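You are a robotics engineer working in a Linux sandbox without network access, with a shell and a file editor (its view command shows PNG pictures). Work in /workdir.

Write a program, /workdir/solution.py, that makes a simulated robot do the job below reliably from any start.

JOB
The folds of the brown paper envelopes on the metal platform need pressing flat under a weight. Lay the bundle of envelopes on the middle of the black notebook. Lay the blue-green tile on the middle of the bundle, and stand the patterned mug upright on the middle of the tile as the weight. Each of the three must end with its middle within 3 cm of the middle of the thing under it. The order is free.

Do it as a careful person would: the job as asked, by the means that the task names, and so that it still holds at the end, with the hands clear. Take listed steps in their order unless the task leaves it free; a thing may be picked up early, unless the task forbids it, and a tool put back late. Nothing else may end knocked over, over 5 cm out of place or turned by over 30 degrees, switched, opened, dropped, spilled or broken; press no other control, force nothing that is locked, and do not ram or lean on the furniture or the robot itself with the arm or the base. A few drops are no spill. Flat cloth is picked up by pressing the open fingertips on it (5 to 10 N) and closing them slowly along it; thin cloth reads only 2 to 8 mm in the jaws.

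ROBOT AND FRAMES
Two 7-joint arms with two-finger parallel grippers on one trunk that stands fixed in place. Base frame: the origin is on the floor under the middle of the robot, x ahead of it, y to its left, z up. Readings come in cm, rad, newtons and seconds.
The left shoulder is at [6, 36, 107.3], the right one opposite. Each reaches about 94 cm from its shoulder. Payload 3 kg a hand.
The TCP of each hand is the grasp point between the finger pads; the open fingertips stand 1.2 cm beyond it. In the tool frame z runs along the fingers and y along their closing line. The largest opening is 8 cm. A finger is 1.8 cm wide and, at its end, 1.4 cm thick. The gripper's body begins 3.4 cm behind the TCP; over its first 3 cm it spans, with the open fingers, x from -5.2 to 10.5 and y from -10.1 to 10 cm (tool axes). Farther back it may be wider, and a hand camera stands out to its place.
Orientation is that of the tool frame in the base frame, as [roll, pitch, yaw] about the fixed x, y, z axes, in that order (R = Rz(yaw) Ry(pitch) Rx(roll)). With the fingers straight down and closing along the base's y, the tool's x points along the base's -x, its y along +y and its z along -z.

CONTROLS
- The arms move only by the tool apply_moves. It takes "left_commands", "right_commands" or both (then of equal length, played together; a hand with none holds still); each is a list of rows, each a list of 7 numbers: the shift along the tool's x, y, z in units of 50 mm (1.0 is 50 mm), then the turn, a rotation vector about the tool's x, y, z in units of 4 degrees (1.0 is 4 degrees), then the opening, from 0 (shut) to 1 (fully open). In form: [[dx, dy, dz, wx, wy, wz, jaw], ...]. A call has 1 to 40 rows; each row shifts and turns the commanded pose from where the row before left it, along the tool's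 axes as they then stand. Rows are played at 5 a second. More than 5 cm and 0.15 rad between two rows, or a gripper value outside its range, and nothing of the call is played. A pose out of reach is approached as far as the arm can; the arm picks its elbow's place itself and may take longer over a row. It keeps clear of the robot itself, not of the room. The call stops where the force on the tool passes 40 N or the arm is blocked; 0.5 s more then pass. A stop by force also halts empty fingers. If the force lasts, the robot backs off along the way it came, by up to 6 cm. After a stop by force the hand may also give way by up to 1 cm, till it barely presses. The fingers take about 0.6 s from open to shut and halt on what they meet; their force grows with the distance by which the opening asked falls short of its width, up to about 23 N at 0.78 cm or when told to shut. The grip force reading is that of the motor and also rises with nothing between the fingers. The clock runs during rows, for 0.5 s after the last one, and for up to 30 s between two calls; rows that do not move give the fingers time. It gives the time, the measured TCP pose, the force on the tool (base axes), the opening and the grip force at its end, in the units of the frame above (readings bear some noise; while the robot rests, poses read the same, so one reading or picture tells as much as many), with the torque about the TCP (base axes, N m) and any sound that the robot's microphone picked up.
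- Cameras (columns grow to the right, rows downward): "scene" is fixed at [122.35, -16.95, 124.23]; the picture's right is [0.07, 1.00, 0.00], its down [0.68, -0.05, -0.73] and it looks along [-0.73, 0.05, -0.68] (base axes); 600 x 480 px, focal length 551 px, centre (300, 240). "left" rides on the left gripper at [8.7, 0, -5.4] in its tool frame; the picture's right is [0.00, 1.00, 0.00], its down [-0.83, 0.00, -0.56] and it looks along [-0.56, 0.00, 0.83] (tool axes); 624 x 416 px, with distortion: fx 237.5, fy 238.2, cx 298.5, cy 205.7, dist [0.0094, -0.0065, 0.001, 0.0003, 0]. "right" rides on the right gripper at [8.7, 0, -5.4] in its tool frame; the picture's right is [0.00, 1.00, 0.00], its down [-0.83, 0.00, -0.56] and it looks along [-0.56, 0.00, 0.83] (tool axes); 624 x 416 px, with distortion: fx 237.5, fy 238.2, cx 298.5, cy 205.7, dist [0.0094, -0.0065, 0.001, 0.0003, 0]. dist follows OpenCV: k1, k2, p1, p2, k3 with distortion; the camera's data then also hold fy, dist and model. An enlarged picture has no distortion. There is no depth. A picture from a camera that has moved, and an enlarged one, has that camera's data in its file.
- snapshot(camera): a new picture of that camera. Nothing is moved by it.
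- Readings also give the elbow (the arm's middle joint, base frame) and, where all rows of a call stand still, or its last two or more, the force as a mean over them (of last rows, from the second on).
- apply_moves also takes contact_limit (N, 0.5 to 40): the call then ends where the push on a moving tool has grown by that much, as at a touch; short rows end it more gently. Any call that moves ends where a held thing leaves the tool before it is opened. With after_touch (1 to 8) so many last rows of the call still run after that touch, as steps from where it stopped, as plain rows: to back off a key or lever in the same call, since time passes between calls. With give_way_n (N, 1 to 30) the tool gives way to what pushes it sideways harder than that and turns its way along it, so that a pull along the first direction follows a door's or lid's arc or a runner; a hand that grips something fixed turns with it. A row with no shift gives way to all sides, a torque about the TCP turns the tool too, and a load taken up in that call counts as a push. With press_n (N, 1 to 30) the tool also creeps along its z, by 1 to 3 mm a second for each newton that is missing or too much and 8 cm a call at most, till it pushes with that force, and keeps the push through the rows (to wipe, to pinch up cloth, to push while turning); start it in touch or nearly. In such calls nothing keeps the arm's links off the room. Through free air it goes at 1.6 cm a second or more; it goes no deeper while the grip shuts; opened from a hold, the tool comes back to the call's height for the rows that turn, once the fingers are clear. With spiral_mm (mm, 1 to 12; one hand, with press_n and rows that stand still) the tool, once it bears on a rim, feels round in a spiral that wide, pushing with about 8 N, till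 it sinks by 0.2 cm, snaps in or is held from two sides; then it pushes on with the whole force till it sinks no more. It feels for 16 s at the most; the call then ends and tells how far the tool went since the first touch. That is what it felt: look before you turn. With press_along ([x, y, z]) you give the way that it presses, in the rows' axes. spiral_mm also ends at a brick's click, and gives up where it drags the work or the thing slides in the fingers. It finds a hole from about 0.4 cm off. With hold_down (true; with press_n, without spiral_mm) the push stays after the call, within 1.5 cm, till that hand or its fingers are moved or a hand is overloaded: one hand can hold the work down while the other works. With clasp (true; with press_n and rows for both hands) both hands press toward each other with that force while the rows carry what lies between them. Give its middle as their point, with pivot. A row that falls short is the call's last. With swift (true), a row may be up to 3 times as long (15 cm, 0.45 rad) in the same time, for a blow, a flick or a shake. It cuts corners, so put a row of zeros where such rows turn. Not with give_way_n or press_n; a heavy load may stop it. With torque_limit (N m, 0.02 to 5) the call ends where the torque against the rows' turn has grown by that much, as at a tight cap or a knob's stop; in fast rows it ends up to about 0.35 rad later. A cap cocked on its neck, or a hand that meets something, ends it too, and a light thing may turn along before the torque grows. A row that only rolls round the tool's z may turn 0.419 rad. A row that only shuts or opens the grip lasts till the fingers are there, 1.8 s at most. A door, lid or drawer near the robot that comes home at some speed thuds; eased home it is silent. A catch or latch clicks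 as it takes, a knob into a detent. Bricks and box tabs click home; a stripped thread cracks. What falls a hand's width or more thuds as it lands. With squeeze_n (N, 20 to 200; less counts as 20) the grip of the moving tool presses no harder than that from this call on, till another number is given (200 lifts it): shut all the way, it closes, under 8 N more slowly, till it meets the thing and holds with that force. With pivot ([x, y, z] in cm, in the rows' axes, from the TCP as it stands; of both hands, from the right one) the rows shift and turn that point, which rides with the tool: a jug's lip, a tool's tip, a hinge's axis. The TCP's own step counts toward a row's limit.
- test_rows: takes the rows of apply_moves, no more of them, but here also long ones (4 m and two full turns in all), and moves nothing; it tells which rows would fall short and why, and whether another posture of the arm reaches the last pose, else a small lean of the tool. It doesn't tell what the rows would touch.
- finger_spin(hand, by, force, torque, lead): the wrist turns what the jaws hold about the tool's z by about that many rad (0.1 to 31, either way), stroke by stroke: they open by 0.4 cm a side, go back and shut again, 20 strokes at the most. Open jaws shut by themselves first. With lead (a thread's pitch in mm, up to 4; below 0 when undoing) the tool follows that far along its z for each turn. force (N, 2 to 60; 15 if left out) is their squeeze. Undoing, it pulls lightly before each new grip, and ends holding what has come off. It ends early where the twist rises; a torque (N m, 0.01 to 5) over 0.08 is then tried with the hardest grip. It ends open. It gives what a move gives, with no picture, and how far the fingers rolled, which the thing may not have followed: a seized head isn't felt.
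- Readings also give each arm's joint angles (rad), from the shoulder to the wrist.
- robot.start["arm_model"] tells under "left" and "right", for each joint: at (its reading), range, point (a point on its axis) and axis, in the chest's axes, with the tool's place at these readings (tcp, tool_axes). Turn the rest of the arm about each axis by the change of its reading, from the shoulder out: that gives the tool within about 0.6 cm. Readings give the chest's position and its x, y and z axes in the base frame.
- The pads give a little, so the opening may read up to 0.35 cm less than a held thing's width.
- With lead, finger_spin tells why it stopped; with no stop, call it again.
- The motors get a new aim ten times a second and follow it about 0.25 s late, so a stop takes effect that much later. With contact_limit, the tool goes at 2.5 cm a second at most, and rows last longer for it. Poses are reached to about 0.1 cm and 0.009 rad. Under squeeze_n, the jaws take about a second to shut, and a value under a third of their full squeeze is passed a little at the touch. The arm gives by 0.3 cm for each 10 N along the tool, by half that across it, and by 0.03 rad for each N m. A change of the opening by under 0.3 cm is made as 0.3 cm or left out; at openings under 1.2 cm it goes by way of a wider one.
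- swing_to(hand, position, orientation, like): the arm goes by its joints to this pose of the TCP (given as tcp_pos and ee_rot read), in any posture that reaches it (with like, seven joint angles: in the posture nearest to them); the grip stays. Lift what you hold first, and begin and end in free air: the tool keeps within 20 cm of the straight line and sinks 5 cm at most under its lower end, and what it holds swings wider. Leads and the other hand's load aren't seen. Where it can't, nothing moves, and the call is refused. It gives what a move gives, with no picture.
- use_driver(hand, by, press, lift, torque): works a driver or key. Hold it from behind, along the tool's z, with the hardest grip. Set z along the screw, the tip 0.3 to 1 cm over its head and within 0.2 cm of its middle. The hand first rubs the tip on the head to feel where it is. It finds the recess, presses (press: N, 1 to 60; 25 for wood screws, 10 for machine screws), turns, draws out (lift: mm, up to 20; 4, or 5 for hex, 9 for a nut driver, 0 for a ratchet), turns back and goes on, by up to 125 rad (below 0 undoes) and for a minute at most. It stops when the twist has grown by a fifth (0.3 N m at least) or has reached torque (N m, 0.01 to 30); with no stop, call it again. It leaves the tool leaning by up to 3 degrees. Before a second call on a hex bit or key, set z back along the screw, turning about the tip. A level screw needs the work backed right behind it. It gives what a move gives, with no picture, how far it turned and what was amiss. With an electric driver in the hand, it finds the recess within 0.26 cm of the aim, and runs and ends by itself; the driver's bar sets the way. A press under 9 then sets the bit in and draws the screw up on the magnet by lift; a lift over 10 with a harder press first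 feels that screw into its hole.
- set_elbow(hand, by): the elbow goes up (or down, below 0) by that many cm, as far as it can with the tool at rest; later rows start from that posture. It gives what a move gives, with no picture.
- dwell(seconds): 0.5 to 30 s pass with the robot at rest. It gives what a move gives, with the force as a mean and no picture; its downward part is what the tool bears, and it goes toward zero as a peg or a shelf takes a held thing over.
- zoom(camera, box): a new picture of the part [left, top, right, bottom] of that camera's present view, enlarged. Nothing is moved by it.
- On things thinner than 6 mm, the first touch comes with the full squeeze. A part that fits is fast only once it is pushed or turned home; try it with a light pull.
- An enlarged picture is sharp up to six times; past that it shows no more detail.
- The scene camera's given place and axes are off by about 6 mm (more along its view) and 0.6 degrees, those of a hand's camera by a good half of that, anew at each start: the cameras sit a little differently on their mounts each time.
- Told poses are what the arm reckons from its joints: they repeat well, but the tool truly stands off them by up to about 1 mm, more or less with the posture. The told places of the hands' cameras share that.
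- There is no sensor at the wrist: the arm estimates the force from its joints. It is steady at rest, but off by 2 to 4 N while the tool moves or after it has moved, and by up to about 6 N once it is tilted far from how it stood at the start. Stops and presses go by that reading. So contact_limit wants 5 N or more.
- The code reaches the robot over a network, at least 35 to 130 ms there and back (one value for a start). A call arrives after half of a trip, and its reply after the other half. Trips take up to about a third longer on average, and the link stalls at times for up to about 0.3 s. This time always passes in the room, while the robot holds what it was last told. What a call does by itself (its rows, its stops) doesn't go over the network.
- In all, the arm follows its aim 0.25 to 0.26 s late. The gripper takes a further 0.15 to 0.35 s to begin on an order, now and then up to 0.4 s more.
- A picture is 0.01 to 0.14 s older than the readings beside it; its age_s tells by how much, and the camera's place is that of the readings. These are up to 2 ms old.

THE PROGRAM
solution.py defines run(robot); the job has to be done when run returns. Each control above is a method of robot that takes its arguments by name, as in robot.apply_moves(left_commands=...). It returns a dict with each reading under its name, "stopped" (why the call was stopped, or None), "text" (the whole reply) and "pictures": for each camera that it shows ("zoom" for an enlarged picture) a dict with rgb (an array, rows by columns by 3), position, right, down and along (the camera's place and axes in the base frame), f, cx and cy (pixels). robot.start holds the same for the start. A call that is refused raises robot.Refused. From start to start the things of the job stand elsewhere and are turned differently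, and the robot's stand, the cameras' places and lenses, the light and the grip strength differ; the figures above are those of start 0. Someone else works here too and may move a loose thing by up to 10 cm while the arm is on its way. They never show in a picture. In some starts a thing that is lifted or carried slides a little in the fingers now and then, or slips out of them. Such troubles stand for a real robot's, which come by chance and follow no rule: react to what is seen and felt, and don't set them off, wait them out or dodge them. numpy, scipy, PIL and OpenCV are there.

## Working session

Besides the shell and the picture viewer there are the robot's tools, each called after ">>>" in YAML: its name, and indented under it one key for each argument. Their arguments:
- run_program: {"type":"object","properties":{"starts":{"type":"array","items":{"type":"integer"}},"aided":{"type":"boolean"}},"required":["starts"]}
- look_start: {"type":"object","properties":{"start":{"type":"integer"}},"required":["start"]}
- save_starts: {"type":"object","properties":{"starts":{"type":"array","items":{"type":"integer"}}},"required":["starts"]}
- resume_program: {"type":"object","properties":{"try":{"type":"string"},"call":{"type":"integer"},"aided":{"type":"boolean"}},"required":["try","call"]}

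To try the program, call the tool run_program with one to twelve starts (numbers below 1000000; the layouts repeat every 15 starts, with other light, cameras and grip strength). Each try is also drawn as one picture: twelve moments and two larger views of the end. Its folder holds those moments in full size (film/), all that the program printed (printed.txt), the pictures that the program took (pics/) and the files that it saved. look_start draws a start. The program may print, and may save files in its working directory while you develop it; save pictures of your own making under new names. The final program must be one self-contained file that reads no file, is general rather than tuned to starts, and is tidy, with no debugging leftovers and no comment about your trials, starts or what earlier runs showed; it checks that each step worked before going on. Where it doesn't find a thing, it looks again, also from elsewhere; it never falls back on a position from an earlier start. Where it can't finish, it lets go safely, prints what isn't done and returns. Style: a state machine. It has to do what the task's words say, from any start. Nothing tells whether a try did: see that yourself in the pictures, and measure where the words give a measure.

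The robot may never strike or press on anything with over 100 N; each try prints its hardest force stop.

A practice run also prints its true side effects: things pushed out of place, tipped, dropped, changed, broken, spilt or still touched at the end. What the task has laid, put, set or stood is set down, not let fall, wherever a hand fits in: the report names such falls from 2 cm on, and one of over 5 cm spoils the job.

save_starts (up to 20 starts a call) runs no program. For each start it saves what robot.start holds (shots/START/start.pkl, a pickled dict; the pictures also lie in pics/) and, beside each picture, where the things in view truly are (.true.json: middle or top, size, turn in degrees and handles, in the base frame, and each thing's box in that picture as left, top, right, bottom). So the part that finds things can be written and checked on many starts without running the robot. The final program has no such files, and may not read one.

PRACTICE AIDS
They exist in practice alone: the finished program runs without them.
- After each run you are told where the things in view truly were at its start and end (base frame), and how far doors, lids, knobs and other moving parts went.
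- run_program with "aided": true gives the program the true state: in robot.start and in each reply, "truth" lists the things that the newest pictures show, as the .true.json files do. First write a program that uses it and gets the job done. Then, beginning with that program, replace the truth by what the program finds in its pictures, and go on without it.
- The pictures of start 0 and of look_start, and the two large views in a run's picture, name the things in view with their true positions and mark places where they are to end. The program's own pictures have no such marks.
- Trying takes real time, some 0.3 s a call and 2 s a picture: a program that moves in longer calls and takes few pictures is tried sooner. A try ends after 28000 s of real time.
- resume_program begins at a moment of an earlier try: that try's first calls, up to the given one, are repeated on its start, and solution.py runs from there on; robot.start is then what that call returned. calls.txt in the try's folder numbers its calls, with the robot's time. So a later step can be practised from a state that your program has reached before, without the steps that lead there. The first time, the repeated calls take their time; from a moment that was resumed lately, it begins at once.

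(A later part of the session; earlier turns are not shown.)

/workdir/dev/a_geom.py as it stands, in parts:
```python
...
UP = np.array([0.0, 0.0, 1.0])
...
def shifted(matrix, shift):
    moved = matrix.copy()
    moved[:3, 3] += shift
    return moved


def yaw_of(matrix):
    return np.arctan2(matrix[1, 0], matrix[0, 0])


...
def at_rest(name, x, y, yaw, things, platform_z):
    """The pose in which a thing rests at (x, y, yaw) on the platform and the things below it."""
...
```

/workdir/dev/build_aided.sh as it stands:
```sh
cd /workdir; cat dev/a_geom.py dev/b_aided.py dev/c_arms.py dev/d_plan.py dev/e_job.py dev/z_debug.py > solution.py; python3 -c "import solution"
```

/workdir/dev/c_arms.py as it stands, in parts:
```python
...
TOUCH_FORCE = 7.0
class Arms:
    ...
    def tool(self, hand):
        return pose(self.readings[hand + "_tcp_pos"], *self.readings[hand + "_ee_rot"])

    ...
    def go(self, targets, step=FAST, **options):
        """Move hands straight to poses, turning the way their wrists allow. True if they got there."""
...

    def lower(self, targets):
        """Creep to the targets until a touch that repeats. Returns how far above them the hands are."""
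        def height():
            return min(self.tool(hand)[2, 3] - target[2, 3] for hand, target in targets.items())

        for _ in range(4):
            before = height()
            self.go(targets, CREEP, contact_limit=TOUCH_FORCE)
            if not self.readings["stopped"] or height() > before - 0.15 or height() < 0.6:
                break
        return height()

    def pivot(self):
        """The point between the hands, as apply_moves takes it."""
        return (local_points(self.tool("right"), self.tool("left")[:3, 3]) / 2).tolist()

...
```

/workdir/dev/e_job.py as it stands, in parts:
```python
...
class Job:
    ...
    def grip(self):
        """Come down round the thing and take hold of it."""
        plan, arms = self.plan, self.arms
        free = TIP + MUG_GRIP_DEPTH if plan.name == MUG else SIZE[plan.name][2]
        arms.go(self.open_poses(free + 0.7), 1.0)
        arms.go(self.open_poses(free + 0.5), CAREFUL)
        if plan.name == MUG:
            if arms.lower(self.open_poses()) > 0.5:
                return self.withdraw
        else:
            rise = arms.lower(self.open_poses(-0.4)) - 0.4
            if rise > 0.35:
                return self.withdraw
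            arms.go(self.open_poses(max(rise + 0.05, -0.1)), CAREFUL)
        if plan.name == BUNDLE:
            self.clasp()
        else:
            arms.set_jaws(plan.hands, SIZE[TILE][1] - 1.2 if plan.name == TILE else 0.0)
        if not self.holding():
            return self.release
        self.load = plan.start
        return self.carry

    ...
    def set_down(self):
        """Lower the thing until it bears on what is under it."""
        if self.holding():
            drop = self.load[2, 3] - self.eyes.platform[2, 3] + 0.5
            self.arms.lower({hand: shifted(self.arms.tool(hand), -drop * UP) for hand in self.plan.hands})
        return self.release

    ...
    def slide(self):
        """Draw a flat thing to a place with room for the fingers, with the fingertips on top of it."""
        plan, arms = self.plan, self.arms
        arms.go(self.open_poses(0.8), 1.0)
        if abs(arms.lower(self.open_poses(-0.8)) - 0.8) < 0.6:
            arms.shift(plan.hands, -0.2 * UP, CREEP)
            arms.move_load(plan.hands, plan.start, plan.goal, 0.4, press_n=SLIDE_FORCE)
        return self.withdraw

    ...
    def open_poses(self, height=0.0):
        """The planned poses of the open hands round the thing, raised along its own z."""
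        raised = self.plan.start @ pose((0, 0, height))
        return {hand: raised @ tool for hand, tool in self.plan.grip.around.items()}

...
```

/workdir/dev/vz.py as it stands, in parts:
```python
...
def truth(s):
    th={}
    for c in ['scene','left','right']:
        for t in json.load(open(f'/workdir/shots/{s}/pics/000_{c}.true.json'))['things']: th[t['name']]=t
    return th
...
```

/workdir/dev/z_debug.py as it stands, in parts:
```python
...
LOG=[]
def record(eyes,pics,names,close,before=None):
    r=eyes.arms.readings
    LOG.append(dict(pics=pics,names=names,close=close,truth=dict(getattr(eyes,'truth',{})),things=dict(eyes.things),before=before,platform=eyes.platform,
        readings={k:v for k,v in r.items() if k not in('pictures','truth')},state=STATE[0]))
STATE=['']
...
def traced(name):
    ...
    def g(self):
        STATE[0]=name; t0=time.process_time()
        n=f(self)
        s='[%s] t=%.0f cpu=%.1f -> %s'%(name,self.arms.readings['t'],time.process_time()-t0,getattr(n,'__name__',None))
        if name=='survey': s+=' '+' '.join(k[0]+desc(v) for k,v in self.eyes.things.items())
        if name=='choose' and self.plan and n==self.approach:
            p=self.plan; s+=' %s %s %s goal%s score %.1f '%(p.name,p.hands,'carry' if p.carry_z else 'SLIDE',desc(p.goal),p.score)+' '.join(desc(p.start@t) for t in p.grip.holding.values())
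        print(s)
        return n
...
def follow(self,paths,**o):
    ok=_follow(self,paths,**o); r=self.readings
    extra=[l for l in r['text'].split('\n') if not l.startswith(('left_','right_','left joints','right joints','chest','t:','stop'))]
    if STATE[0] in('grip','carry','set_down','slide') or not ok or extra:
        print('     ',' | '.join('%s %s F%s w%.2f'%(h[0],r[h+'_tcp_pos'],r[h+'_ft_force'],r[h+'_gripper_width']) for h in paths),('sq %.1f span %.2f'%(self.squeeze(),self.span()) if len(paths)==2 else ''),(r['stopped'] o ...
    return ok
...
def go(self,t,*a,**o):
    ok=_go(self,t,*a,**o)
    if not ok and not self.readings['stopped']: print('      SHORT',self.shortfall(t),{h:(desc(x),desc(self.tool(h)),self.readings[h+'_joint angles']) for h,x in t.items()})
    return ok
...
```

```bash
cd /workdir; cat $(ls -d runs/* | tail -1)/printed.txt | cut -c1-210 | head -50
```

```text
[find_platform] t=2 cpu=0.0 -> survey
[survey] t=4 cpu=0.0 -> choose n(46.6 8.5 56.8 y135 t0) b(56.9 -7.6 56.8 y45 t0) t(74.0 -24.7 56.8 y45 t0) m(37.1 22.4 56.8 y127 t0)
[choose] t=4 cpu=0.3 -> approach bundle ('right',) SLIDE goal(59.9 -9.4 56.8 y45 t0) score 0.0 (56.9 -7.6 59.4 y-135 t0)
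[approach] t=14 cpu=0.1 -> slide
      r [56.92, -7.61, 60.29] F[0.5, 0.1, 0.2] w5.69   
      r [56.94, -7.6, 59.44] F[-0.5, 0.3, -0.6] w5.69  stopped in row 8 (right hand): TOUCH 
      r [56.98, -7.57, 59.44] F[0.2, 0.6, 0.3] w5.69  stopped in row 4 (right hand): TOUCH 
      r [56.98, -7.5, 59.46] F[0.7, 1.8, 4.7] w5.69   
      r [60.03, -9.28, 59.46] F[-0.5, 1.4, 6.5] w5.69   
[slide] t=22 cpu=0.0 -> withdraw
[withdraw] t=26 cpu=0.0 -> survey
[survey] t=31 cpu=0.0 -> choose n(46.6 8.5 56.8 y135 t0) b(60.0 -9.3 56.8 y45 t0) t(74.0 -24.7 56.8 y45 t0) m(37.1 22.4 56.8 y127 t0)
[choose] t=31 cpu=0.1 -> approach bundle ('left', 'right') carry goal(46.6 8.5 58.1 y25 t0) score 7.3 (63.9 2.2 58.2 y90 t8) (56.1 -20.8 58.2 y-90 t8)
[approach] t=40 cpu=0.1 -> grip
      l [63.86, 3.2, 60.3] F[-0.2, 0.0, 0.5] w3.00 | r [56.07, -21.84, 60.26] F[0.3, -0.1, 1.9] w3.00 sq -0.0 span 26.22  
      l [63.95, 3.23, 60.2] F[-0.9, -0.5, 0.0] w3.00 | r [56.2, -21.75, 60.19] F[0.4, 0.8, 1.3] w3.00 sq -0.8 span 26.15  
      l [63.98, 3.19, 58.19] F[-0.3, 1.3, 1.0] w3.00 | r [56.06, -21.73, 58.19] F[-0.2, -0.2, 2.0] w2.98 sq 0.7 span 26.15 stopped in row 16 (right hand): TOUCH 
      l [63.84, 3.2, 58.2] F[-0.3, 0.5, 0.1] w3.00 | r [56.11, -21.78, 58.2] F[-0.5, 0.0, 0.7] w3.00 sq 0.3 span 26.15  
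      l [63.89, 2.41, 58.22] F[-0.7, 0.3, 0.1] w3.00 | r [56.08, -20.92, 58.2] F[-0.9, 0.3, 0.9] w3.00 sq 0.0 span 24.60  
      l [63.88, 2.18, 58.19] F[4.1, 9.3, -0.8] w3.11 | r [56.14, -20.73, 58.17] F[-5.1, -11.0, 3.4] w3.09 sq 11.1 span 24.18  
[grip] t=50 cpu=0.0 -> carry
      l [63.9, 2.22, 60.42] F[4.3, 9.8, -0.5] w3.13 | r [56.15, -20.64, 60.3] F[-4.9, -10.3, 0.1] w3.11 sq 11.0 span 24.14  
      l [59.99, 8.83, 60.38] F[6.3, 9.0, 0.8] w3.11 | r [49.05, -12.8, 60.29] F[-6.5, -8.4, 0.5] w2.81 sq 10.7 span 24.24  
      l [56.03, 15.23, 60.47] F[7.4, 7.7, -0.5] w3.13 | r [42.14, -4.64, 60.21] F[-7.8, -8.8, 0.7] w2.73 sq 11.1 span 24.24  
      l [54.15, 18.22, 60.49] F[8.3, 7.5, -0.3] w3.11 | r [38.98, -0.71, 60.26] F[-7.5, -8.8, 0.7] w2.71 sq 11.3 span 24.26  
[carry] t=58 cpu=0.1 -> set_down
      l [54.3, 18.32, 59.46] F[2.3, 3.9, 1.2] w2.31 | r [38.8, -0.62, 59.28] F[-3.0, -3.9, 1.3] w3.04 sq 4.7 span 24.47 stopped in row 10 (left hand): TOUCH 
      l [54.18, 18.09, 58.9] F[0.6, 0.9, 0.3] w3.09 | r [38.97, -0.57, 58.83] F[-1.2, -0.5, 0.3] w3.00 sq 1.1 span 24.07 stopped in row 6 (right hand): TOUCH 
      l [54.12, 18.2, 58.46] F[-0.6, -0.6, -0.3] w2.96 | r [39.03, -0.62, 58.35] F[-1.2, -0.1, 0.5] w3.00 sq -0.0 span 24.12 stopped in row 6 (left hand): TOUCH 
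      l [54.13, 18.2, 58.3] F[-2.2, -0.2, 0.1] w2.96 | r [39.06, -0.62, 58.18] F[-0.8, 0.7, 1.2] w2.98 sq -0.8 span 24.11 stopped in row 4 (right hand): TOUCH 
[set_down] t=66 cpu=0.0 -> release
[release] t=67 cpu=0.0 -> withdraw
[withdraw] t=71 cpu=0.0 -> survey
[survey] t=76 cpu=0.0 -> choose n(46.6 8.5 56.8 y135 t0) b(46.6 8.7 58.1 y25 t0) t(74.0 -24.7 56.8 y45 t0) m(37.1 22.4 56.8 y127 t0)
[choose] t=76 cpu=0.2 -> approach tile ('right',) carry goal(46.6 8.7 59.5 y35 t0) score 6.9 (74.0 -24.7 58.1 y-135 t0)
[approach] t=87 cpu=0.1 -> grip
      r [74.04, -24.69, 59.6] F[0.4, 0.5, 0.7] w7.98   
      r [74.0, -24.7, 59.39] F[-0.1, 0.5, 0.6] w7.98   
      r [74.05, -24.7, 58.05] F[0.2, 0.4, 0.0] w7.98  stopped in row 12 (right hand): TOUCH 
      r [73.95, -24.66, 58.08] F[0.7, -0.6, 1.1] w7.98   
      r [73.93, -24.66, 58.09] F[0.1, 0.1, -0.1] w7.48   
[grip] t=95 cpu=0.0 -> carry
      r [73.9, -24.75, 61.67] F[0.6, 0.1, -1.4] w7.48   
      r [68.21, -17.73, 61.74] F[0.4, 0.3, -1.5] w7.48   
      r [62.49, -10.77, 61.84] F[0.7, -0.5, -0.5] w7.48   
      r [56.77, -3.79, 61.75] F[-0.3, -0.6, -0.6] w7.48   
      r [51.06, 3.16, 61.77] F[0.1, 0.7, -1.2] w7.48   
      r [46.5, 8.84, 61.87] F[-0.4, 0.8, -2.1] w7.48   
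[carry] t=110 cpu=0.1 -> set_down
      r [46.48, 8.77, 60.8] F[0.4, -0.8, 1.1] w7.48  stopped in row 10 (right hand): TOUCH 
```

```bash
cd /workdir; python3 - <<'EOF'
s=open('dev/c_arms.py').read()
old=s[s.index("    def lower(self, targets):"):s.index("    def pivot(self):")]
new='''    def lower(self, targets, beyond=0.0):
        """Creep down to the targets, and at most `beyond` them, until a touch.

        A touch well above them counts only if it repeats. Returns the hands' height over the targets.
        """
        def height():
            return min(self.tool(hand)[2, 3] - target[2, 3] for hand, target in targets.items())

        for _ in range(3):
            before = height()
            self.go({hand: shifted(target, -beyond * UP) for hand, target in targets.items()},
                    CREEP, contact_limit=TOUCH_FORCE)
            if not self.readings["stopped"] or height() < 0.35 or height() > before - 0.15:
                break
        return height()

'''
s=s.replace(old,new); open('dev/c_arms.py','w').write(s)
s=open('dev/e_job.py').read()
s=s.replace("rise = arms.lower(self.open_poses(-0.4)) - 0.4","rise = arms.lower(self.open_poses(), 0.4)")
s=s.replace("abs(arms.lower(self.open_poses(-0.8)) - 0.8) < 0.6","abs(arms.lower(self.open_poses(), 0.8)) < 0.6")
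s=s.replace("""            drop = self.load[2, 3] - self.eyes.platform[2, 3] + 0.5
            self.arms.lower({hand: shifted(self.arms.tool(hand), -drop * UP) for hand in self.plan.hands})
""","""            rest = at_rest(self.plan.name, *self.load[:2, 3], yaw_of(self.load), self.eyes.things, self.eyes.platform[2, 3])
            drop = self.load[2, 3] - rest[2, 3]
            self.arms.lower({hand: shifted(self.arms.tool(hand), -drop * UP) for hand in self.plan.hands}, 1.5)
""")
open('dev/e_job.py','w').write(s)
s=open('dev/z_debug.py').read()
s=s.replace("LOG=[]","""LOG=[]
import builtins
def dprint(*a):
    with open('trace.txt','a') as f: builtins.print(*a,file=f)""").replace("        print(s)","        dprint(s)").replace("        print('     '","        dprint('     '").replace(": print('      SHORT'",": dprint('      SHORT'")
s=s.replace("""def record(eyes,pics,names,close,before=None):
    r=eyes.arms.readings
""","""def record(eyes,pics,names,close,before=None):
    r=eyes.arms.readings
    if STATE[0]=='carry' and hasattr(eyes,'truth'): dprint('        true',[(t['centre'],t['tilt']) for k,t in eyes.truth.items() if t['foot_top_z'][0]>58.5 or t['tilt']])
""")
open('dev/z_debug.py','w').write(s)
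EOF
sh dev/build_aided.sh
```

```text
(no output)
```

>>> run_program:
  starts: [0,2,3,4,5,6,7,8]
  aided: true

```text
start 0: the program ran to its end; ended at 169 s after 161 calls; force stops 0; side effects: none; picture: runs/012_start0/film.png
truly, at the start (base frame, cm): bundle of envelopes middle [64.3, -8.5, 57.5], turned 45.0 degrees; notebook middle [53.7, 8.4, 57.5], turned 45.0 degrees; glazed tile middle [78.7, -24.9, 57.2], turned 45.0 degrees; patterned mug middle [40.2, 21.9, 62.1], turned 127.0 degrees
truly, at the end (base frame, cm): bundle of envelopes middle [53.7, 8.5, 58.8], turned 34.0 degrees; notebook middle [53.7, 8.5, 57.5], turned 45.0 degrees; glazed tile middle [53.7, 8.5, 59.9], turned 44.0 degrees; patterned mug middle [53.2, 9.4, 65.6], turned 124.0 degrees
Done; offsets in cm: bundle 0.0, tile 0.0, mug 1.0

start 2: the program ran to its end; ended at 137 s after 134 calls; force stops 0; side effects: none; picture: runs/012_start2/film.png
truly, at the start (base frame, cm): bundle of envelopes middle [61.1, -15.5, 57.5], turned 45.0 degrees; notebook middle [50.1, 4.9, 57.5], turned 45.0 degrees; glazed tile middle [70.8, -27.2, 57.2], turned 45.0 degrees; patterned mug middle [39.8, 19.8, 62.1], turned 127.0 degrees
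truly, at the end (base frame, cm): bundle of envelopes middle [50.2, 5.0, 58.8], turned 23.0 degrees; notebook middle [50.1, 4.9, 57.5], turned 45.0 degrees; glazed tile middle [50.1, 5.1, 59.9], turned -7.0 degrees; patterned mug middle [49.4, 6.0, 65.6], turned 133.0 degrees
Done; offsets in cm: bundle 0.1, tile 0.1, mug 1.1

start 3: the program ran to its end; ended at 155 s after 160 calls; force stops 0; side effects: none; picture: runs/012_start3/film.png
truly, at the start (base frame, cm): bundle of envelopes middle [62.6, -5.4, 57.5], turned 45.0 degrees; notebook middle [49.4, 9.9, 57.5], turned 57.0 degrees; glazed tile middle [75.2, -21.9, 57.2], turned 45.0 degrees; patterned mug middle [31.1, 23.7, 62.1], turned 127.0 degrees
truly, at the end (base frame, cm): bundle of envelopes middle [49.6, 10.0, 58.8], turned 46.0 degrees; notebook middle [49.4, 9.9, 57.5], turned 57.0 degrees; glazed tile middle [49.8, 9.9, 59.9], turned 46.0 degrees; patterned mug middle [49.1, 10.7, 65.6], turned 125.0 degrees
Done; offsets in cm: bundle 0.2, tile 0.2, mug 1.1

start 4: the program ran to its end; ended at 160 s after 153 calls; force stops 0; side effects: none; picture: runs/012_start4/film.png
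truly, at the start (base frame, cm): bundle of envelopes middle [60.2, -8.2, 57.5], turned 45.0 degrees; notebook middle [43.9, 4.2, 57.5], turned -134.0 degrees; glazed tile middle [69.3, -25.5, 57.2], turned 45.0 degrees; patterned mug middle [31.8, 19.2, 62.1], turned 127.0 degrees
truly, at the end (base frame, cm): bundle of envelopes middle [43.9, 4.3, 58.8], turned 25.0 degrees; notebook middle [43.9, 4.2, 57.5], turned -134.0 degrees; glazed tile middle [43.8, 4.3, 59.9], turned 35.0 degrees; patterned mug middle [42.9, 5.2, 65.6], turned 128.0 degrees
Done; offsets in cm: bundle 0.1, tile 0.1, mug 1.3

start 5: the program ran to its end; ended at 138 s after 137 calls; force stops 0; side effects: none; picture: runs/012_start5/film.png
truly, at the start (base frame, cm): bundle of envelopes middle [62.4, -12.3, 57.5], turned 45.0 degrees; notebook middle [46.6, 8.5, 57.5], turned 45.0 degrees; glazed tile middle [71.8, -21.0, 57.2], turned 45.0 degrees; patterned mug middle [34.5, 22.4, 62.1], turned 127.0 degrees
truly, at the end (base frame, cm): bundle of envelopes middle [46.6, 8.8, 58.8], turned 25.0 degrees; notebook middle [46.6, 8.5, 57.5], turned 45.0 degrees; glazed tile middle [46.6, 8.8, 59.9], turned 5.0 degrees; patterned mug middle [45.9, 9.7, 65.6], turned 125.0 degrees
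Done; offsets in cm: bundle 0.3, tile 0.0, mug 1.1

start 6: the program ran to its end; ended at 165 s after 157 calls; force stops 0; side effects: none; picture: runs/012_start6/film.png
truly, at the start (base frame, cm): bundle of envelopes middle [63.0, -9.4, 57.5], turned 45.0 degrees; notebook middle [49.8, 2.7, 57.5], turned 42.0 degrees; glazed tile middle [75.7, -24.2, 57.2], turned 45.0 degrees; patterned mug middle [34.8, 17.9, 62.1], turned 127.0 degrees
truly, at the end (base frame, cm): bundle of envelopes middle [50.0, 2.9, 58.8], turned 41.0 degrees; notebook middle [49.8, 2.7, 57.5], turned 42.0 degrees; glazed tile middle [50.1, 3.0, 59.9], turned 41.0 degrees; patterned mug middle [49.3, 4.0, 65.6], turned 131.0 degrees
Done; offsets in cm: bundle 0.3, tile 0.1, mug 1.3

start 7: the program ran to its end; ended at 211 s after 201 calls; force stops 0; side effects: none; picture: runs/012_start7/film.png
truly, at the start (base frame, cm): bundle of envelopes middle [57.7, -9.3, 57.5], turned 45.0 degrees; notebook middle [46.6, 8.5, 57.5], turned 45.0 degrees; glazed tile middle [66.9, -20.3, 57.2], turned 45.0 degrees; patterned mug middle [27.5, 19.0, 62.1], turned 127.0 degrees; hop-up platform middle [51.6, -1.4, 28.4], turned -59.0 degrees
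truly, at the end (base frame, cm): bundle of envelopes middle [46.6, 8.7, 58.8], turned 43.0 degrees; notebook middle [46.6, 8.5, 57.5], turned 45.0 degrees; glazed tile middle [46.6, 8.7, 59.9], turned 43.0 degrees; patterned mug middle [46.0, 9.5, 65.6], turned 123.0 degrees
Done; offsets in cm: bundle 0.2, tile 0.0, mug 1.0

start 8: the program ran to its end; ended at 145 s after 138 calls; force stops 0; side effects: none; picture: runs/012_start8/film.png
truly, at the start (base frame, cm): bundle of envelopes middle [61.0, -7.2, 57.5], turned 45.0 degrees; notebook middle [43.2, 2.2, 57.5], turned -142.0 degrees; glazed tile middle [73.3, -23.7, 57.2], turned 45.0 degrees; patterned mug middle [38.0, 25.2, 62.1], turned 127.0 degrees
truly, at the end (base frame, cm): bundle of envelopes middle [43.1, 2.8, 58.8], turned 17.0 degrees; notebook middle [43.2, 2.2, 57.5], turned -142.0 degrees; glazed tile middle [43.0, 2.8, 59.9], turned 17.0 degrees; patterned mug middle [42.4, 3.6, 65.6], turned 127.0 degrees
Done; offsets in cm: bundle 0.6, tile 0.1, mug 1.0
```

```bash
cd /workdir; for s in 0 2 3 4 5 6 7 8; do echo "== $s: $(grep -o '^\[[a-z_]*\]' runs/012_start$s/trace.txt | tr -d '[]' | cut -c1-3 | tr '\n' ' ')"; grep -h "SHORT\|NOTE\|SLIDE" runs/012_start$s/trace.txt | cut -c1-250; done; for s in 0 3 7; do grep -h "survey\] " runs/012_start$s/trace.txt | cut -c1-170; echo; done; du -sh runs/012_start0
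```

```text
== 0: fin sur cho app wit sur cho app gri car set rel wit sur cho app gri car set rel wit sur cho app gri car set rel wit sur cho 
[choose] t=5 cpu=0.2 -> approach bundle ('right',) SLIDE goal(65.3 -10.2 56.8 y45 t0) score 0.0 (64.3 -8.5 59.4 y-135 t0)
== 2: fin sur cho app gri car set rel wit sur cho app gri car set rel wit sur cho app gri car set rel wit sur cho 
== 3: fin sur cho app wit sur cho app gri car set rel wit sur cho app gri car set rel wit sur cho app gri car set rel wit sur cho 
== 4: fin sur cho app gri car set rel wit sur cho app wit sur cho app gri car set rel wit sur cho app gri car set rel wit sur cho 
== 5: fin sur cho app gri car set rel wit sur cho app gri car set rel wit sur cho app gri car set rel wit sur cho 
== 6: fin sur cho app wit sur cho app gri car set rel wit sur cho app gri car set rel wit sur cho app gri car set rel wit sur cho 
== 7: fin sur cho app gri car set rel wit sur cho app gri car set rel wit sur cho app gri car set rel wit sur cho app gri car set rel wit sur cho app gri car set rel wit sur cho 
== 8: fin sur cho app gri car set rel wit sur cho app gri car set rel wit sur cho app gri car set rel wit sur cho 
[survey] t=5 cpu=0.0 -> choose n(53.7 8.4 56.8 y135 t0) b(64.3 -8.5 56.8 y45 t0) t(78.7 -24.9 56.8 y45 t0) m(41.4 20.3 56.8 y127 t0)
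[survey] t=26 cpu=0.0 -> choose n(53.7 8.4 56.8 y135 t0) b(63.9 -16.6 56.8 y45 t0) t(78.7 -24.9 56.8 y45 t0) m(41.4 20.3 56.8 y127 t0)
[survey] t=71 cpu=0.1 -> choose n(53.7 8.5 56.8 y135 t0) b(53.7 8.5 58.1 y34 t0) t(78.7 -24.9 56.8 y45 t0) m(41.4 20.3 56.8 y127 t0)
[survey] t=122 cpu=0.0 -> choose n(53.7 8.5 56.8 y135 t0) b(53.7 8.5 58.1 y34 t0) t(53.7 8.5 59.5 y44 t0) m(41.4 20.3 56.8 y127 t0)
[survey] t=168 cpu=0.0 -> choose n(53.7 8.5 56.8 y135 t0) b(53.7 8.5 58.1 y34 t0) t(53.7 8.5 59.5 y44 t0) m(54.3 7.8 60.3 y124 t0)

[survey] t=4 cpu=0.0 -> choose n(49.4 9.9 56.8 y147 t0) b(62.6 -5.4 56.8 y45 t0) t(75.2 -21.9 56.8 y45 t0) m(32.3 22.1 56.8 y127 t0)
[survey] t=21 cpu=0.0 -> choose n(49.4 9.9 56.8 y147 t0) b(60.9 -13.5 56.8 y45 t0) t(75.2 -21.9 56.8 y45 t0) m(32.3 22.1 56.8 y127 t0)
[survey] t=62 cpu=0.1 -> choose n(49.4 9.9 56.8 y148 t0) b(49.6 9.9 58.1 y46 t0) t(75.2 -21.9 56.8 y45 t0) m(32.3 22.1 56.8 y127 t0)
[survey] t=109 cpu=0.0 -> choose n(49.4 9.9 56.8 y147 t0) b(49.6 10.0 58.1 y46 t0) t(49.8 9.9 59.5 y46 t0) m(32.3 22.1 56.8 y127 t0)
[survey] t=155 cpu=0.1 -> choose n(49.4 9.9 56.8 y147 t0) b(49.6 10.0 58.1 y46 t0) t(49.8 9.9 59.5 y46 t0) m(50.2 9.1 60.3 y125 t0)

[survey] t=4 cpu=0.0 -> choose n(46.6 8.5 56.8 y135 t0) b(57.7 -9.3 56.8 y45 t0) t(66.9 -20.3 56.8 y45 t0) m(28.7 17.4 56.8 y127 t0)
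[survey] t=47 cpu=0.0 -> choose n(46.6 8.5 56.8 y135 t0) b(46.6 8.6 58.1 y43 t0) t(66.9 -20.3 56.8 y45 t0) m(28.7 17.4 56.8 y127 t0)
[survey] t=83 cpu=0.1 -> choose n(46.6 8.5 56.8 y135 t0) b(46.6 8.6 58.1 y43 t0) t(62.0 -13.4 56.8 y44 t0) m(28.7 17.4 56.8 y127 t0)
[survey] t=118 cpu=0.0 -> choose n(46.6 8.5 56.8 y135 t0) b(46.6 8.6 58.1 y43 t0) t(60.8 -11.6 56.8 y44 t0) m(28.7 17.4 56.8 y127 t0)
[survey] t=163 cpu=0.0 -> choose n(46.6 8.5 56.8 y135 t0) b(46.6 8.7 58.1 y43 t0) t(46.6 8.7 59.5 y43 t0) m(28.7 17.4 56.8 y127 t0)
[survey] t=211 cpu=0.1 -> choose n(46.6 8.5 56.8 y135 t0) b(46.6 8.7 58.1 y43 t0) t(46.6 8.7 59.5 y43 t0) m(47.1 7.9 60.3 y123 t0)

111M	runs/012_start0
```

>>> run_program:
  starts: [9,10,11,12,13,14]
  aided: true

```text
start 9: the program ran to its end; ended at 252 s after 250 calls; force stops 0; side effects: none; picture: runs/013_start9/film.png
truly, at the start (base frame, cm): bundle of envelopes middle [60.5, -8.2, 57.5], turned 45.0 degrees; notebook middle [44.9, 4.4, 57.5], turned 165.0 degrees; glazed tile middle [70.4, -23.1, 57.2], turned 45.0 degrees; patterned mug middle [29.2, 18.2, 62.1], turned 127.0 degrees
truly, at the end (base frame, cm): bundle of envelopes middle [45.1, 4.5, 58.8], turned 44.0 degrees; notebook middle [44.9, 4.4, 57.5], turned 165.0 degrees; glazed tile middle [44.9, 4.6, 59.9], turned 44.0 degrees; patterned mug middle [44.3, 5.3, 65.6], turned 126.0 degrees
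Done; offsets in cm: bundle 0.2, tile 0.2, mug 1.0

start 10: the program ran to its end; ended at 192 s after 198 calls; force stops 0; side effects: none; picture: runs/013_start10/film.png
truly, at the start (base frame, cm): bundle of envelopes middle [63.0, -6.9, 57.5], turned 45.0 degrees; notebook middle [48.8, 12.6, 57.5], turned -27.0 degrees; glazed tile middle [71.0, -27.5, 57.2], turned 45.0 degrees; patterned mug middle [32.9, 23.1, 62.1], turned 127.0 degrees
truly, at the end (base frame, cm): bundle of envelopes middle [48.9, 12.8, 58.8], turned 42.0 degrees; notebook middle [48.8, 12.7, 57.5], turned -27.0 degrees; glazed tile middle [49.0, 13.0, 59.9], turned 45.0 degrees; patterned mug middle [48.6, 13.8, 65.6], turned 124.0 degrees
Done; offsets in cm: bundle 0.1, tile 0.2, mug 1.1

start 11: the program ran to its end; ended at 140 s after 137 calls; force stops 0; side effects: none; picture: runs/013_start11/film.png
truly, at the start (base frame, cm): bundle of envelopes middle [58.5, 4.2, 57.5], turned 45.0 degrees; notebook middle [48.5, 19.3, 57.5], turned -48.0 degrees; glazed tile middle [70.6, -14.0, 57.2], turned 45.0 degrees; patterned mug middle [28.6, 23.8, 62.1], turned 127.0 degrees
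truly, at the end (base frame, cm): bundle of envelopes middle [48.7, 19.4, 58.8], turned 41.0 degrees; notebook middle [48.5, 19.3, 57.5], turned -48.0 degrees; glazed tile middle [48.7, 19.5, 59.9], turned 41.0 degrees; patterned mug middle [47.9, 20.4, 65.6], turned 131.0 degrees
Done; offsets in cm: bundle 0.2, tile 0.1, mug 1.2

start 12: the program ran to its end; ended at 137 s after 134 calls; force stops 0; side effects: none; picture: runs/013_start12/film.png
truly, at the start (base frame, cm): bundle of envelopes middle [61.5, -12.8, 57.5], turned 45.0 degrees; notebook middle [50.1, 4.9, 57.5], turned 45.0 degrees; glazed tile middle [74.3, -26.9, 57.2], turned 45.0 degrees; patterned mug middle [36.4, 17.4, 62.1], turned 127.0 degrees; hop-up platform middle [55.1, -5.0, 28.4], turned -60.0 degrees
truly, at the end (base frame, cm): bundle of envelopes middle [50.1, 5.0, 58.8], turned 45.0 degrees; notebook middle [50.1, 4.9, 57.5], turned 45.0 degrees; glazed tile middle [50.0, 5.0, 59.9], turned 45.0 degrees; patterned mug middle [49.4, 6.1, 65.6], turned 124.0 degrees
Done; offsets in cm: bundle 0.1, tile 0.1, mug 1.3

start 13: the program ran to its end; ended at 137 s after 146 calls; force stops 0; side effects: none; picture: runs/013_start13/film.png
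truly, at the start (base frame, cm): bundle of envelopes middle [58.0, -11.1, 57.5], turned 45.0 degrees; notebook middle [45.3, 16.9, 57.5], turned -60.0 degrees; glazed tile middle [67.0, -23.5, 57.2], turned 45.0 degrees; patterned mug middle [25.8, 23.2, 62.1], turned 127.0 degrees
truly, at the end (base frame, cm): bundle of envelopes middle [45.3, 17.0, 58.8], turned 40.0 degrees; notebook middle [45.3, 16.9, 57.5], turned -60.0 degrees; glazed tile middle [45.4, 17.0, 59.9], turned 40.0 degrees; patterned mug middle [44.8, 17.8, 65.6], turned 129.0 degrees
Done; offsets in cm: bundle 0.1, tile 0.1, mug 1.0

start 14: the program ran to its end; ended at 142 s after 135 calls; force stops 0; side effects: none; picture: runs/013_start14/film.png
truly, at the start (base frame, cm): bundle of envelopes middle [62.2, -5.4, 57.5], turned 45.0 degrees; notebook middle [44.2, 4.9, 57.5], turned 144.0 degrees; glazed tile middle [67.1, -23.9, 57.2], turned 45.0 degrees; patterned mug middle [30.4, 15.8, 62.1], turned 127.0 degrees
truly, at the end (base frame, cm): bundle of envelopes middle [44.2, 5.1, 58.8], turned 34.0 degrees; notebook middle [44.2, 4.9, 57.5], turned 144.0 degrees; glazed tile middle [44.3, 5.2, 59.9], turned 14.0 degrees; patterned mug middle [43.5, 6.0, 65.6], turned 134.0 degrees
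Done; offsets in cm: bundle 0.2, tile 0.1, mug 1.1
```

```bash
cd /workdir; for s in 9 10 11 12 13 14; do echo "== $s: $(grep -o '^\[[a-z_]*\]' runs/013_start$s/trace.txt | tr -d '[]' | cut -c1-3 | tr '\n' ' ')"; grep -h "SHORT\|NOTE\|SLIDE" runs/013_start$s/trace.txt | cut -c1-250; done; for r in 012_start7 013_start9 013_start10; do echo $r; awk '/^\[grip\]/{p=1;buf=""} p{buf=buf"\n"$0} /^\[carry\]/{if(buf ~ /leav|left the|stopped|w6\.|w0\.0/) {print buf; q=1}; p=0} /^\[survey\]/{if(q)print; q=0}' runs/$r/trace.txt | cut -c1-220; done
```

```text
== 9: fin sur cho app wit sur cho app gri car set rel wit sur cho app gri car set rel wit sur cho app gri car set rel wit sur cho app gri car set rel wit sur cho app gri car set rel wit sur cho app gri car set rel wit sur cho 
== 10: fin sur cho app wit sur cho app gri car set rel wit sur cho app gri car set rel wit sur cho app gri car set rel wit sur cho app gri car set rel wit sur cho 
== 11: fin sur cho app gri car set rel wit sur cho app gri car set rel wit sur cho app gri car set rel wit sur cho 
== 12: fin sur cho app gri car set rel wit sur cho app gri car set rel wit sur cho app gri car set rel wit sur cho 
== 13: fin sur cho app gri car set rel wit sur cho app gri car set rel wit sur cho app gri car set rel wit sur cho 
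== 14: fin sur cho app gri car set rel wit sur cho app gri car set rel wit sur cho app gri car set rel wit sur cho 
012_start7

[grip] t=67 cpu=0.0 -> carry
      r [66.9, -20.29, 61.72] F[0.6, 0.3, -1.4] w7.45   
        true [([66.9, -20.2, 60.8], 0)]
      r [61.66, -12.93, 61.77] F[-0.2, 0.8, 0.6] w6.29  stopped in row 10 (right hand): the held thing left the tool 
[carry] t=73 cpu=0.0 -> set_down
[survey] t=83 cpu=0.1 -> choose n(46.6 8.5 56.8 y135 t0) b(46.6 8.6 58.1 y43 t0) t(62.0 -13.4 56.8 y44 t0) m(28.7 17.4 56.8 y127 t0)

[grip] t=104 cpu=0.0 -> carry
      r [61.89, -13.42, 61.71] F[-0.8, -1.1, -0.7] w7.45   
        true [([61.9, -13.3, 60.9], 0)]
      r [59.46, -9.86, 61.78] F[1.0, -0.9, 1.0] w6.29  stopped in row 5 (right hand): the held thing left the tool 
[carry] t=108 cpu=0.0 -> set_down
[survey] t=118 cpu=0.0 -> choose n(46.6 8.5 56.8 y135 t0) b(46.6 8.6 58.1 y43 t0) t(60.8 -11.6 56.8 y44 t0) m(28.7 17.4 56.8 y127 t0)
013_start9

[grip] t=82 cpu=0.0 -> carry
      r [70.39, -23.08, 61.67] F[0.0, -0.5, -1.3] w7.47   
        true [([70.4, -23.1, 60.8], 0)]
      r [64.25, -16.47, 61.67] F[-0.5, -0.1, -0.7] w7.44   
        true [([64.2, -16.5, 60.6], 0)]
      r [58.24, -9.79, 61.64] F[0.3, -0.1, -0.3] w6.28  stopped in row 9 (right hand): the held thing left the tool 
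[carry] t=90 cpu=0.1 -> set_down
[survey] t=100 cpu=0.0 -> choose n(44.9 4.4 56.8 y-105 t0) b(45.1 4.5 58.1 y44 t0) t(58.8 -10.3 56.8 y44 t0) m(30.4 16.6 56.8 y127 t0)

[grip] t=119 cpu=0.0 -> carry
      r [58.69, -10.33, 60.22] F[1.0, 0.1, 0.2] w6.28  stopped in row 5 (right hand): the held thing left the tool 
[carry] t=121 cpu=0.0 -> set_down
[survey] t=131 cpu=0.0 -> choose n(44.9 4.4 56.8 y-105 t0) b(45.1 4.5 58.1 y44 t0) t(58.7 -10.3 56.8 y44 t0) m(30.4 16.6 56.8 y127 t0)

[grip] t=151 cpu=0.0 -> carry
      r [58.68, -10.35, 61.72] F[0.0, -0.1, -3.3] w7.47   
        true [([58.7, -10.3, 60.9], 0)]
      r [53.52, -4.74, 61.7] F[-1.0, 0.7, 0.4] w6.28  stopped in row 8 (right hand): the held thing left the tool 
[carry] t=155 cpu=0.0 -> set_down
[survey] t=165 cpu=0.0 -> choose n(44.9 4.4 56.8 y-105 t0) b(45.0 4.5 58.1 y44 t0) t(55.4 -6.8 56.8 y44 t0) m(30.4 16.6 56.8 y127 t0)
013_start10

[grip] t=83 cpu=0.0 -> carry
      r [71.0, -27.55, 61.66] F[-0.3, 0.0, -2.1] w7.45   
        true [([71.1, -27.6, 60.9], 0)]
      r [66.64, -19.63, 61.75] F[0.7, 0.2, -0.9] w7.45   
        true [([66.7, -19.7, 61.0], 0)]
      r [62.33, -11.75, 61.74] F[1.7, 0.7, -1.2] w7.45   
        true [([62.4, -11.7, 60.9], 0)]
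      r [57.98, -3.8, 61.7] F[1.0, -0.2, -2.2] w7.45   
        true [([58.1, -3.8, 60.9], 0)]
      r [53.74, 4.09, 61.75] F[0.7, 0.3, 0.0] w7.45   
        true [([53.8, 4.1, 60.5], 0)]
      r [51.69, 7.93, 61.8] F[0.1, 0.1, 0.1] w6.24  stopped in row 5 (right hand): the held thing left the tool 
[carry] t=98 cpu=0.2 -> set_down
[survey] t=108 cpu=0.0 -> choose n(48.8 12.6 56.8 y63 t0) b(49.0 12.6 58.1 y42 t0) t(53.2 5.3 58.8 y33 t20) m(34.1 21.5 56.8 y127 t0)
```

```bash
cd /workdir; cat > dev/ds.py <<'EOF'
import pickle,glob,sys,numpy as np
sys.path.insert(0,'/workdir/dev')
def runs(): return sorted(glob.glob('/workdir/runs/01[123]_start*'),key=lambda p:int(p.split('start')[1]))
def load(r): return pickle.load(open(r+'/log.pkl','rb'))
EOF
for r in 012_start7 013_start9 013_start10 012_start8; do echo $r; tac runs/$r/trace.txt | sed -n '5,13p' | tac | cut -c1-140; done | grep -v "^\[" | head -40; python3 - <<'EOF'
import sys; sys.path.insert(0,'dev')
from ds import *; import cv2
L=load(runs()[10]); print([(i,e['state'][:3]) for i,e in enumerate(L)])
def tile(items,w=400,h=267,n=4):
    ims=[cv2.resize(L[i]['pics'][c]['rgb'],(w,h),interpolation=cv2.INTER_AREA) for i,c in items]
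    return np.vstack([np.hstack(ims[k:k+n]) for k in range(0,len(ims),n)])
N=len(L)
sv=[i for i,e in enumerate(L) if e['state']=='survey']; print(sv)
a=sv[1]; t=sv[2]; t2=sv[3]; m=sv[4]
cv2.imwrite('v.png',tile([(a,'left'),(a,'right'),(a+4,'left'),(a+4,'right'),(t+1,'right'),(t+4,'right'),(t+4,'left'),(t2,'right'),(t2+4,'right'),(m+1,'left'),(m+4,'left'),(m+4,'right'),(m+5,'left'),(N-1,'left'),(N-1,'right'),(a+4,'scene')])[...,::-1])
EOF
```

```text
012_start7
      l [31.06, 14.38, 69.51] F[0.4, -0.3, -3.2] w0.59   
        true [([46.6, 8.7, 59.9], 0), ([27.6, 18.9, 66.6], 0)]
      l [38.89, 10.22, 69.55] F[-0.3, -1.4, -2.9] w0.59   
        true [([46.6, 8.7, 59.9], 0), ([35.6, 14.8, 66.6], 1)]
      l [46.72, 6.05, 69.45] F[0.2, 0.9, -4.2] w0.59   
      l [49.07, 4.84, 69.44] F[0.1, 0.8, -4.2] w0.59   
      l [49.13, 4.73, 68.5] F[-0.8, 0.9, -1.3] w0.59  stopped in row 10 (left hand): TOUCH 
013_start9
      l [32.7, 13.54, 69.46] F[0.8, 1.2, -4.3] w0.59   
        true [([44.9, 4.6, 59.9], 0), ([29.1, 18.0, 66.6], 0)]
      l [39.51, 7.63, 69.52] F[-0.6, 1.2, -3.5] w0.59   
        true [([44.9, 4.6, 59.9], 0), ([36.1, 12.2, 66.7], 0)]
      l [46.22, 1.8, 69.51] F[1.1, 1.2, -4.3] w0.59   
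      l [47.5, 0.61, 69.42] F[0.2, 0.9, -4.3] w0.59   
      l [47.56, 0.66, 68.44] F[-0.1, 0.2, -2.4] w0.59  stopped in row 10 (left hand): TOUCH 
013_start10
      r [36.37, 18.5, 69.47] F[-0.1, 1.6, -3.9] w0.59   
        true [([49.0, 13.0, 59.9], 0), ([33.0, 23.0, 66.6], 1)]
      r [44.07, 13.86, 69.46] F[-1.7, 1.3, -2.1] w0.59   
        true [([49.0, 13.0, 59.9], 0), ([40.8, 18.4, 66.6], 1)]
      r [51.67, 9.17, 69.43] F[-1.0, 2.0, -2.3] w0.59   
      r [51.72, 9.18, 68.48] F[0.4, 0.2, -0.9] w0.59  stopped in row 10 (right hand): TOUCH 
012_start8
      l [41.44, 20.64, 69.46] F[0.0, -1.3, -5.9] w0.59   
        true [([43.0, 2.8, 59.9], 0), ([38.0, 25.2, 66.7], 0)]
      l [43.22, 11.72, 69.39] F[1.9, 1.6, -2.2] w0.59   
        true [([43.0, 2.8, 59.9], 0), ([39.8, 16.3, 66.6], 0)]
      l [45.1, 2.86, 69.27] F[-1.5, 0.6, -2.5] w0.59   
      l [45.87, -0.9, 69.28] F[0.4, -0.5, -4.3] w0.59   
      l [45.87, -0.88, 68.42] F[0.9, -2.0, -0.7] w0.59  stopped in row 8 (left hand): TOUCH 
[(0, 'fin'), (1, 'sur'), (2, 'app'), (3, 'app'), (4, 'app'), (5, 'sur'), (6, 'app'), (7, 'app'), (8, 'app'), (9, 'app'), (10, 'car'), (11, 'car'), (12, 'car'), (13, 'sur'), (14, 'app'), (15, 'app'), (16, 'app'), (17, 'app'), (18, 'car'), (19, 'car'), (20, 'car'), (21, 'car'), (22, 'car'), (23, 'sur'), (24, 'app'), (25, 'app'), (26, 'app'), (27, 'app'), (28, 'car'), (29, 'sur'), (30, 'app'), (31, 'app'), (32, 'app'), (33, 'app'), (34, 'car'), (35, 'car'), (36, 'sur')]
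[1, 5, 13, 23, 29, 36]
```

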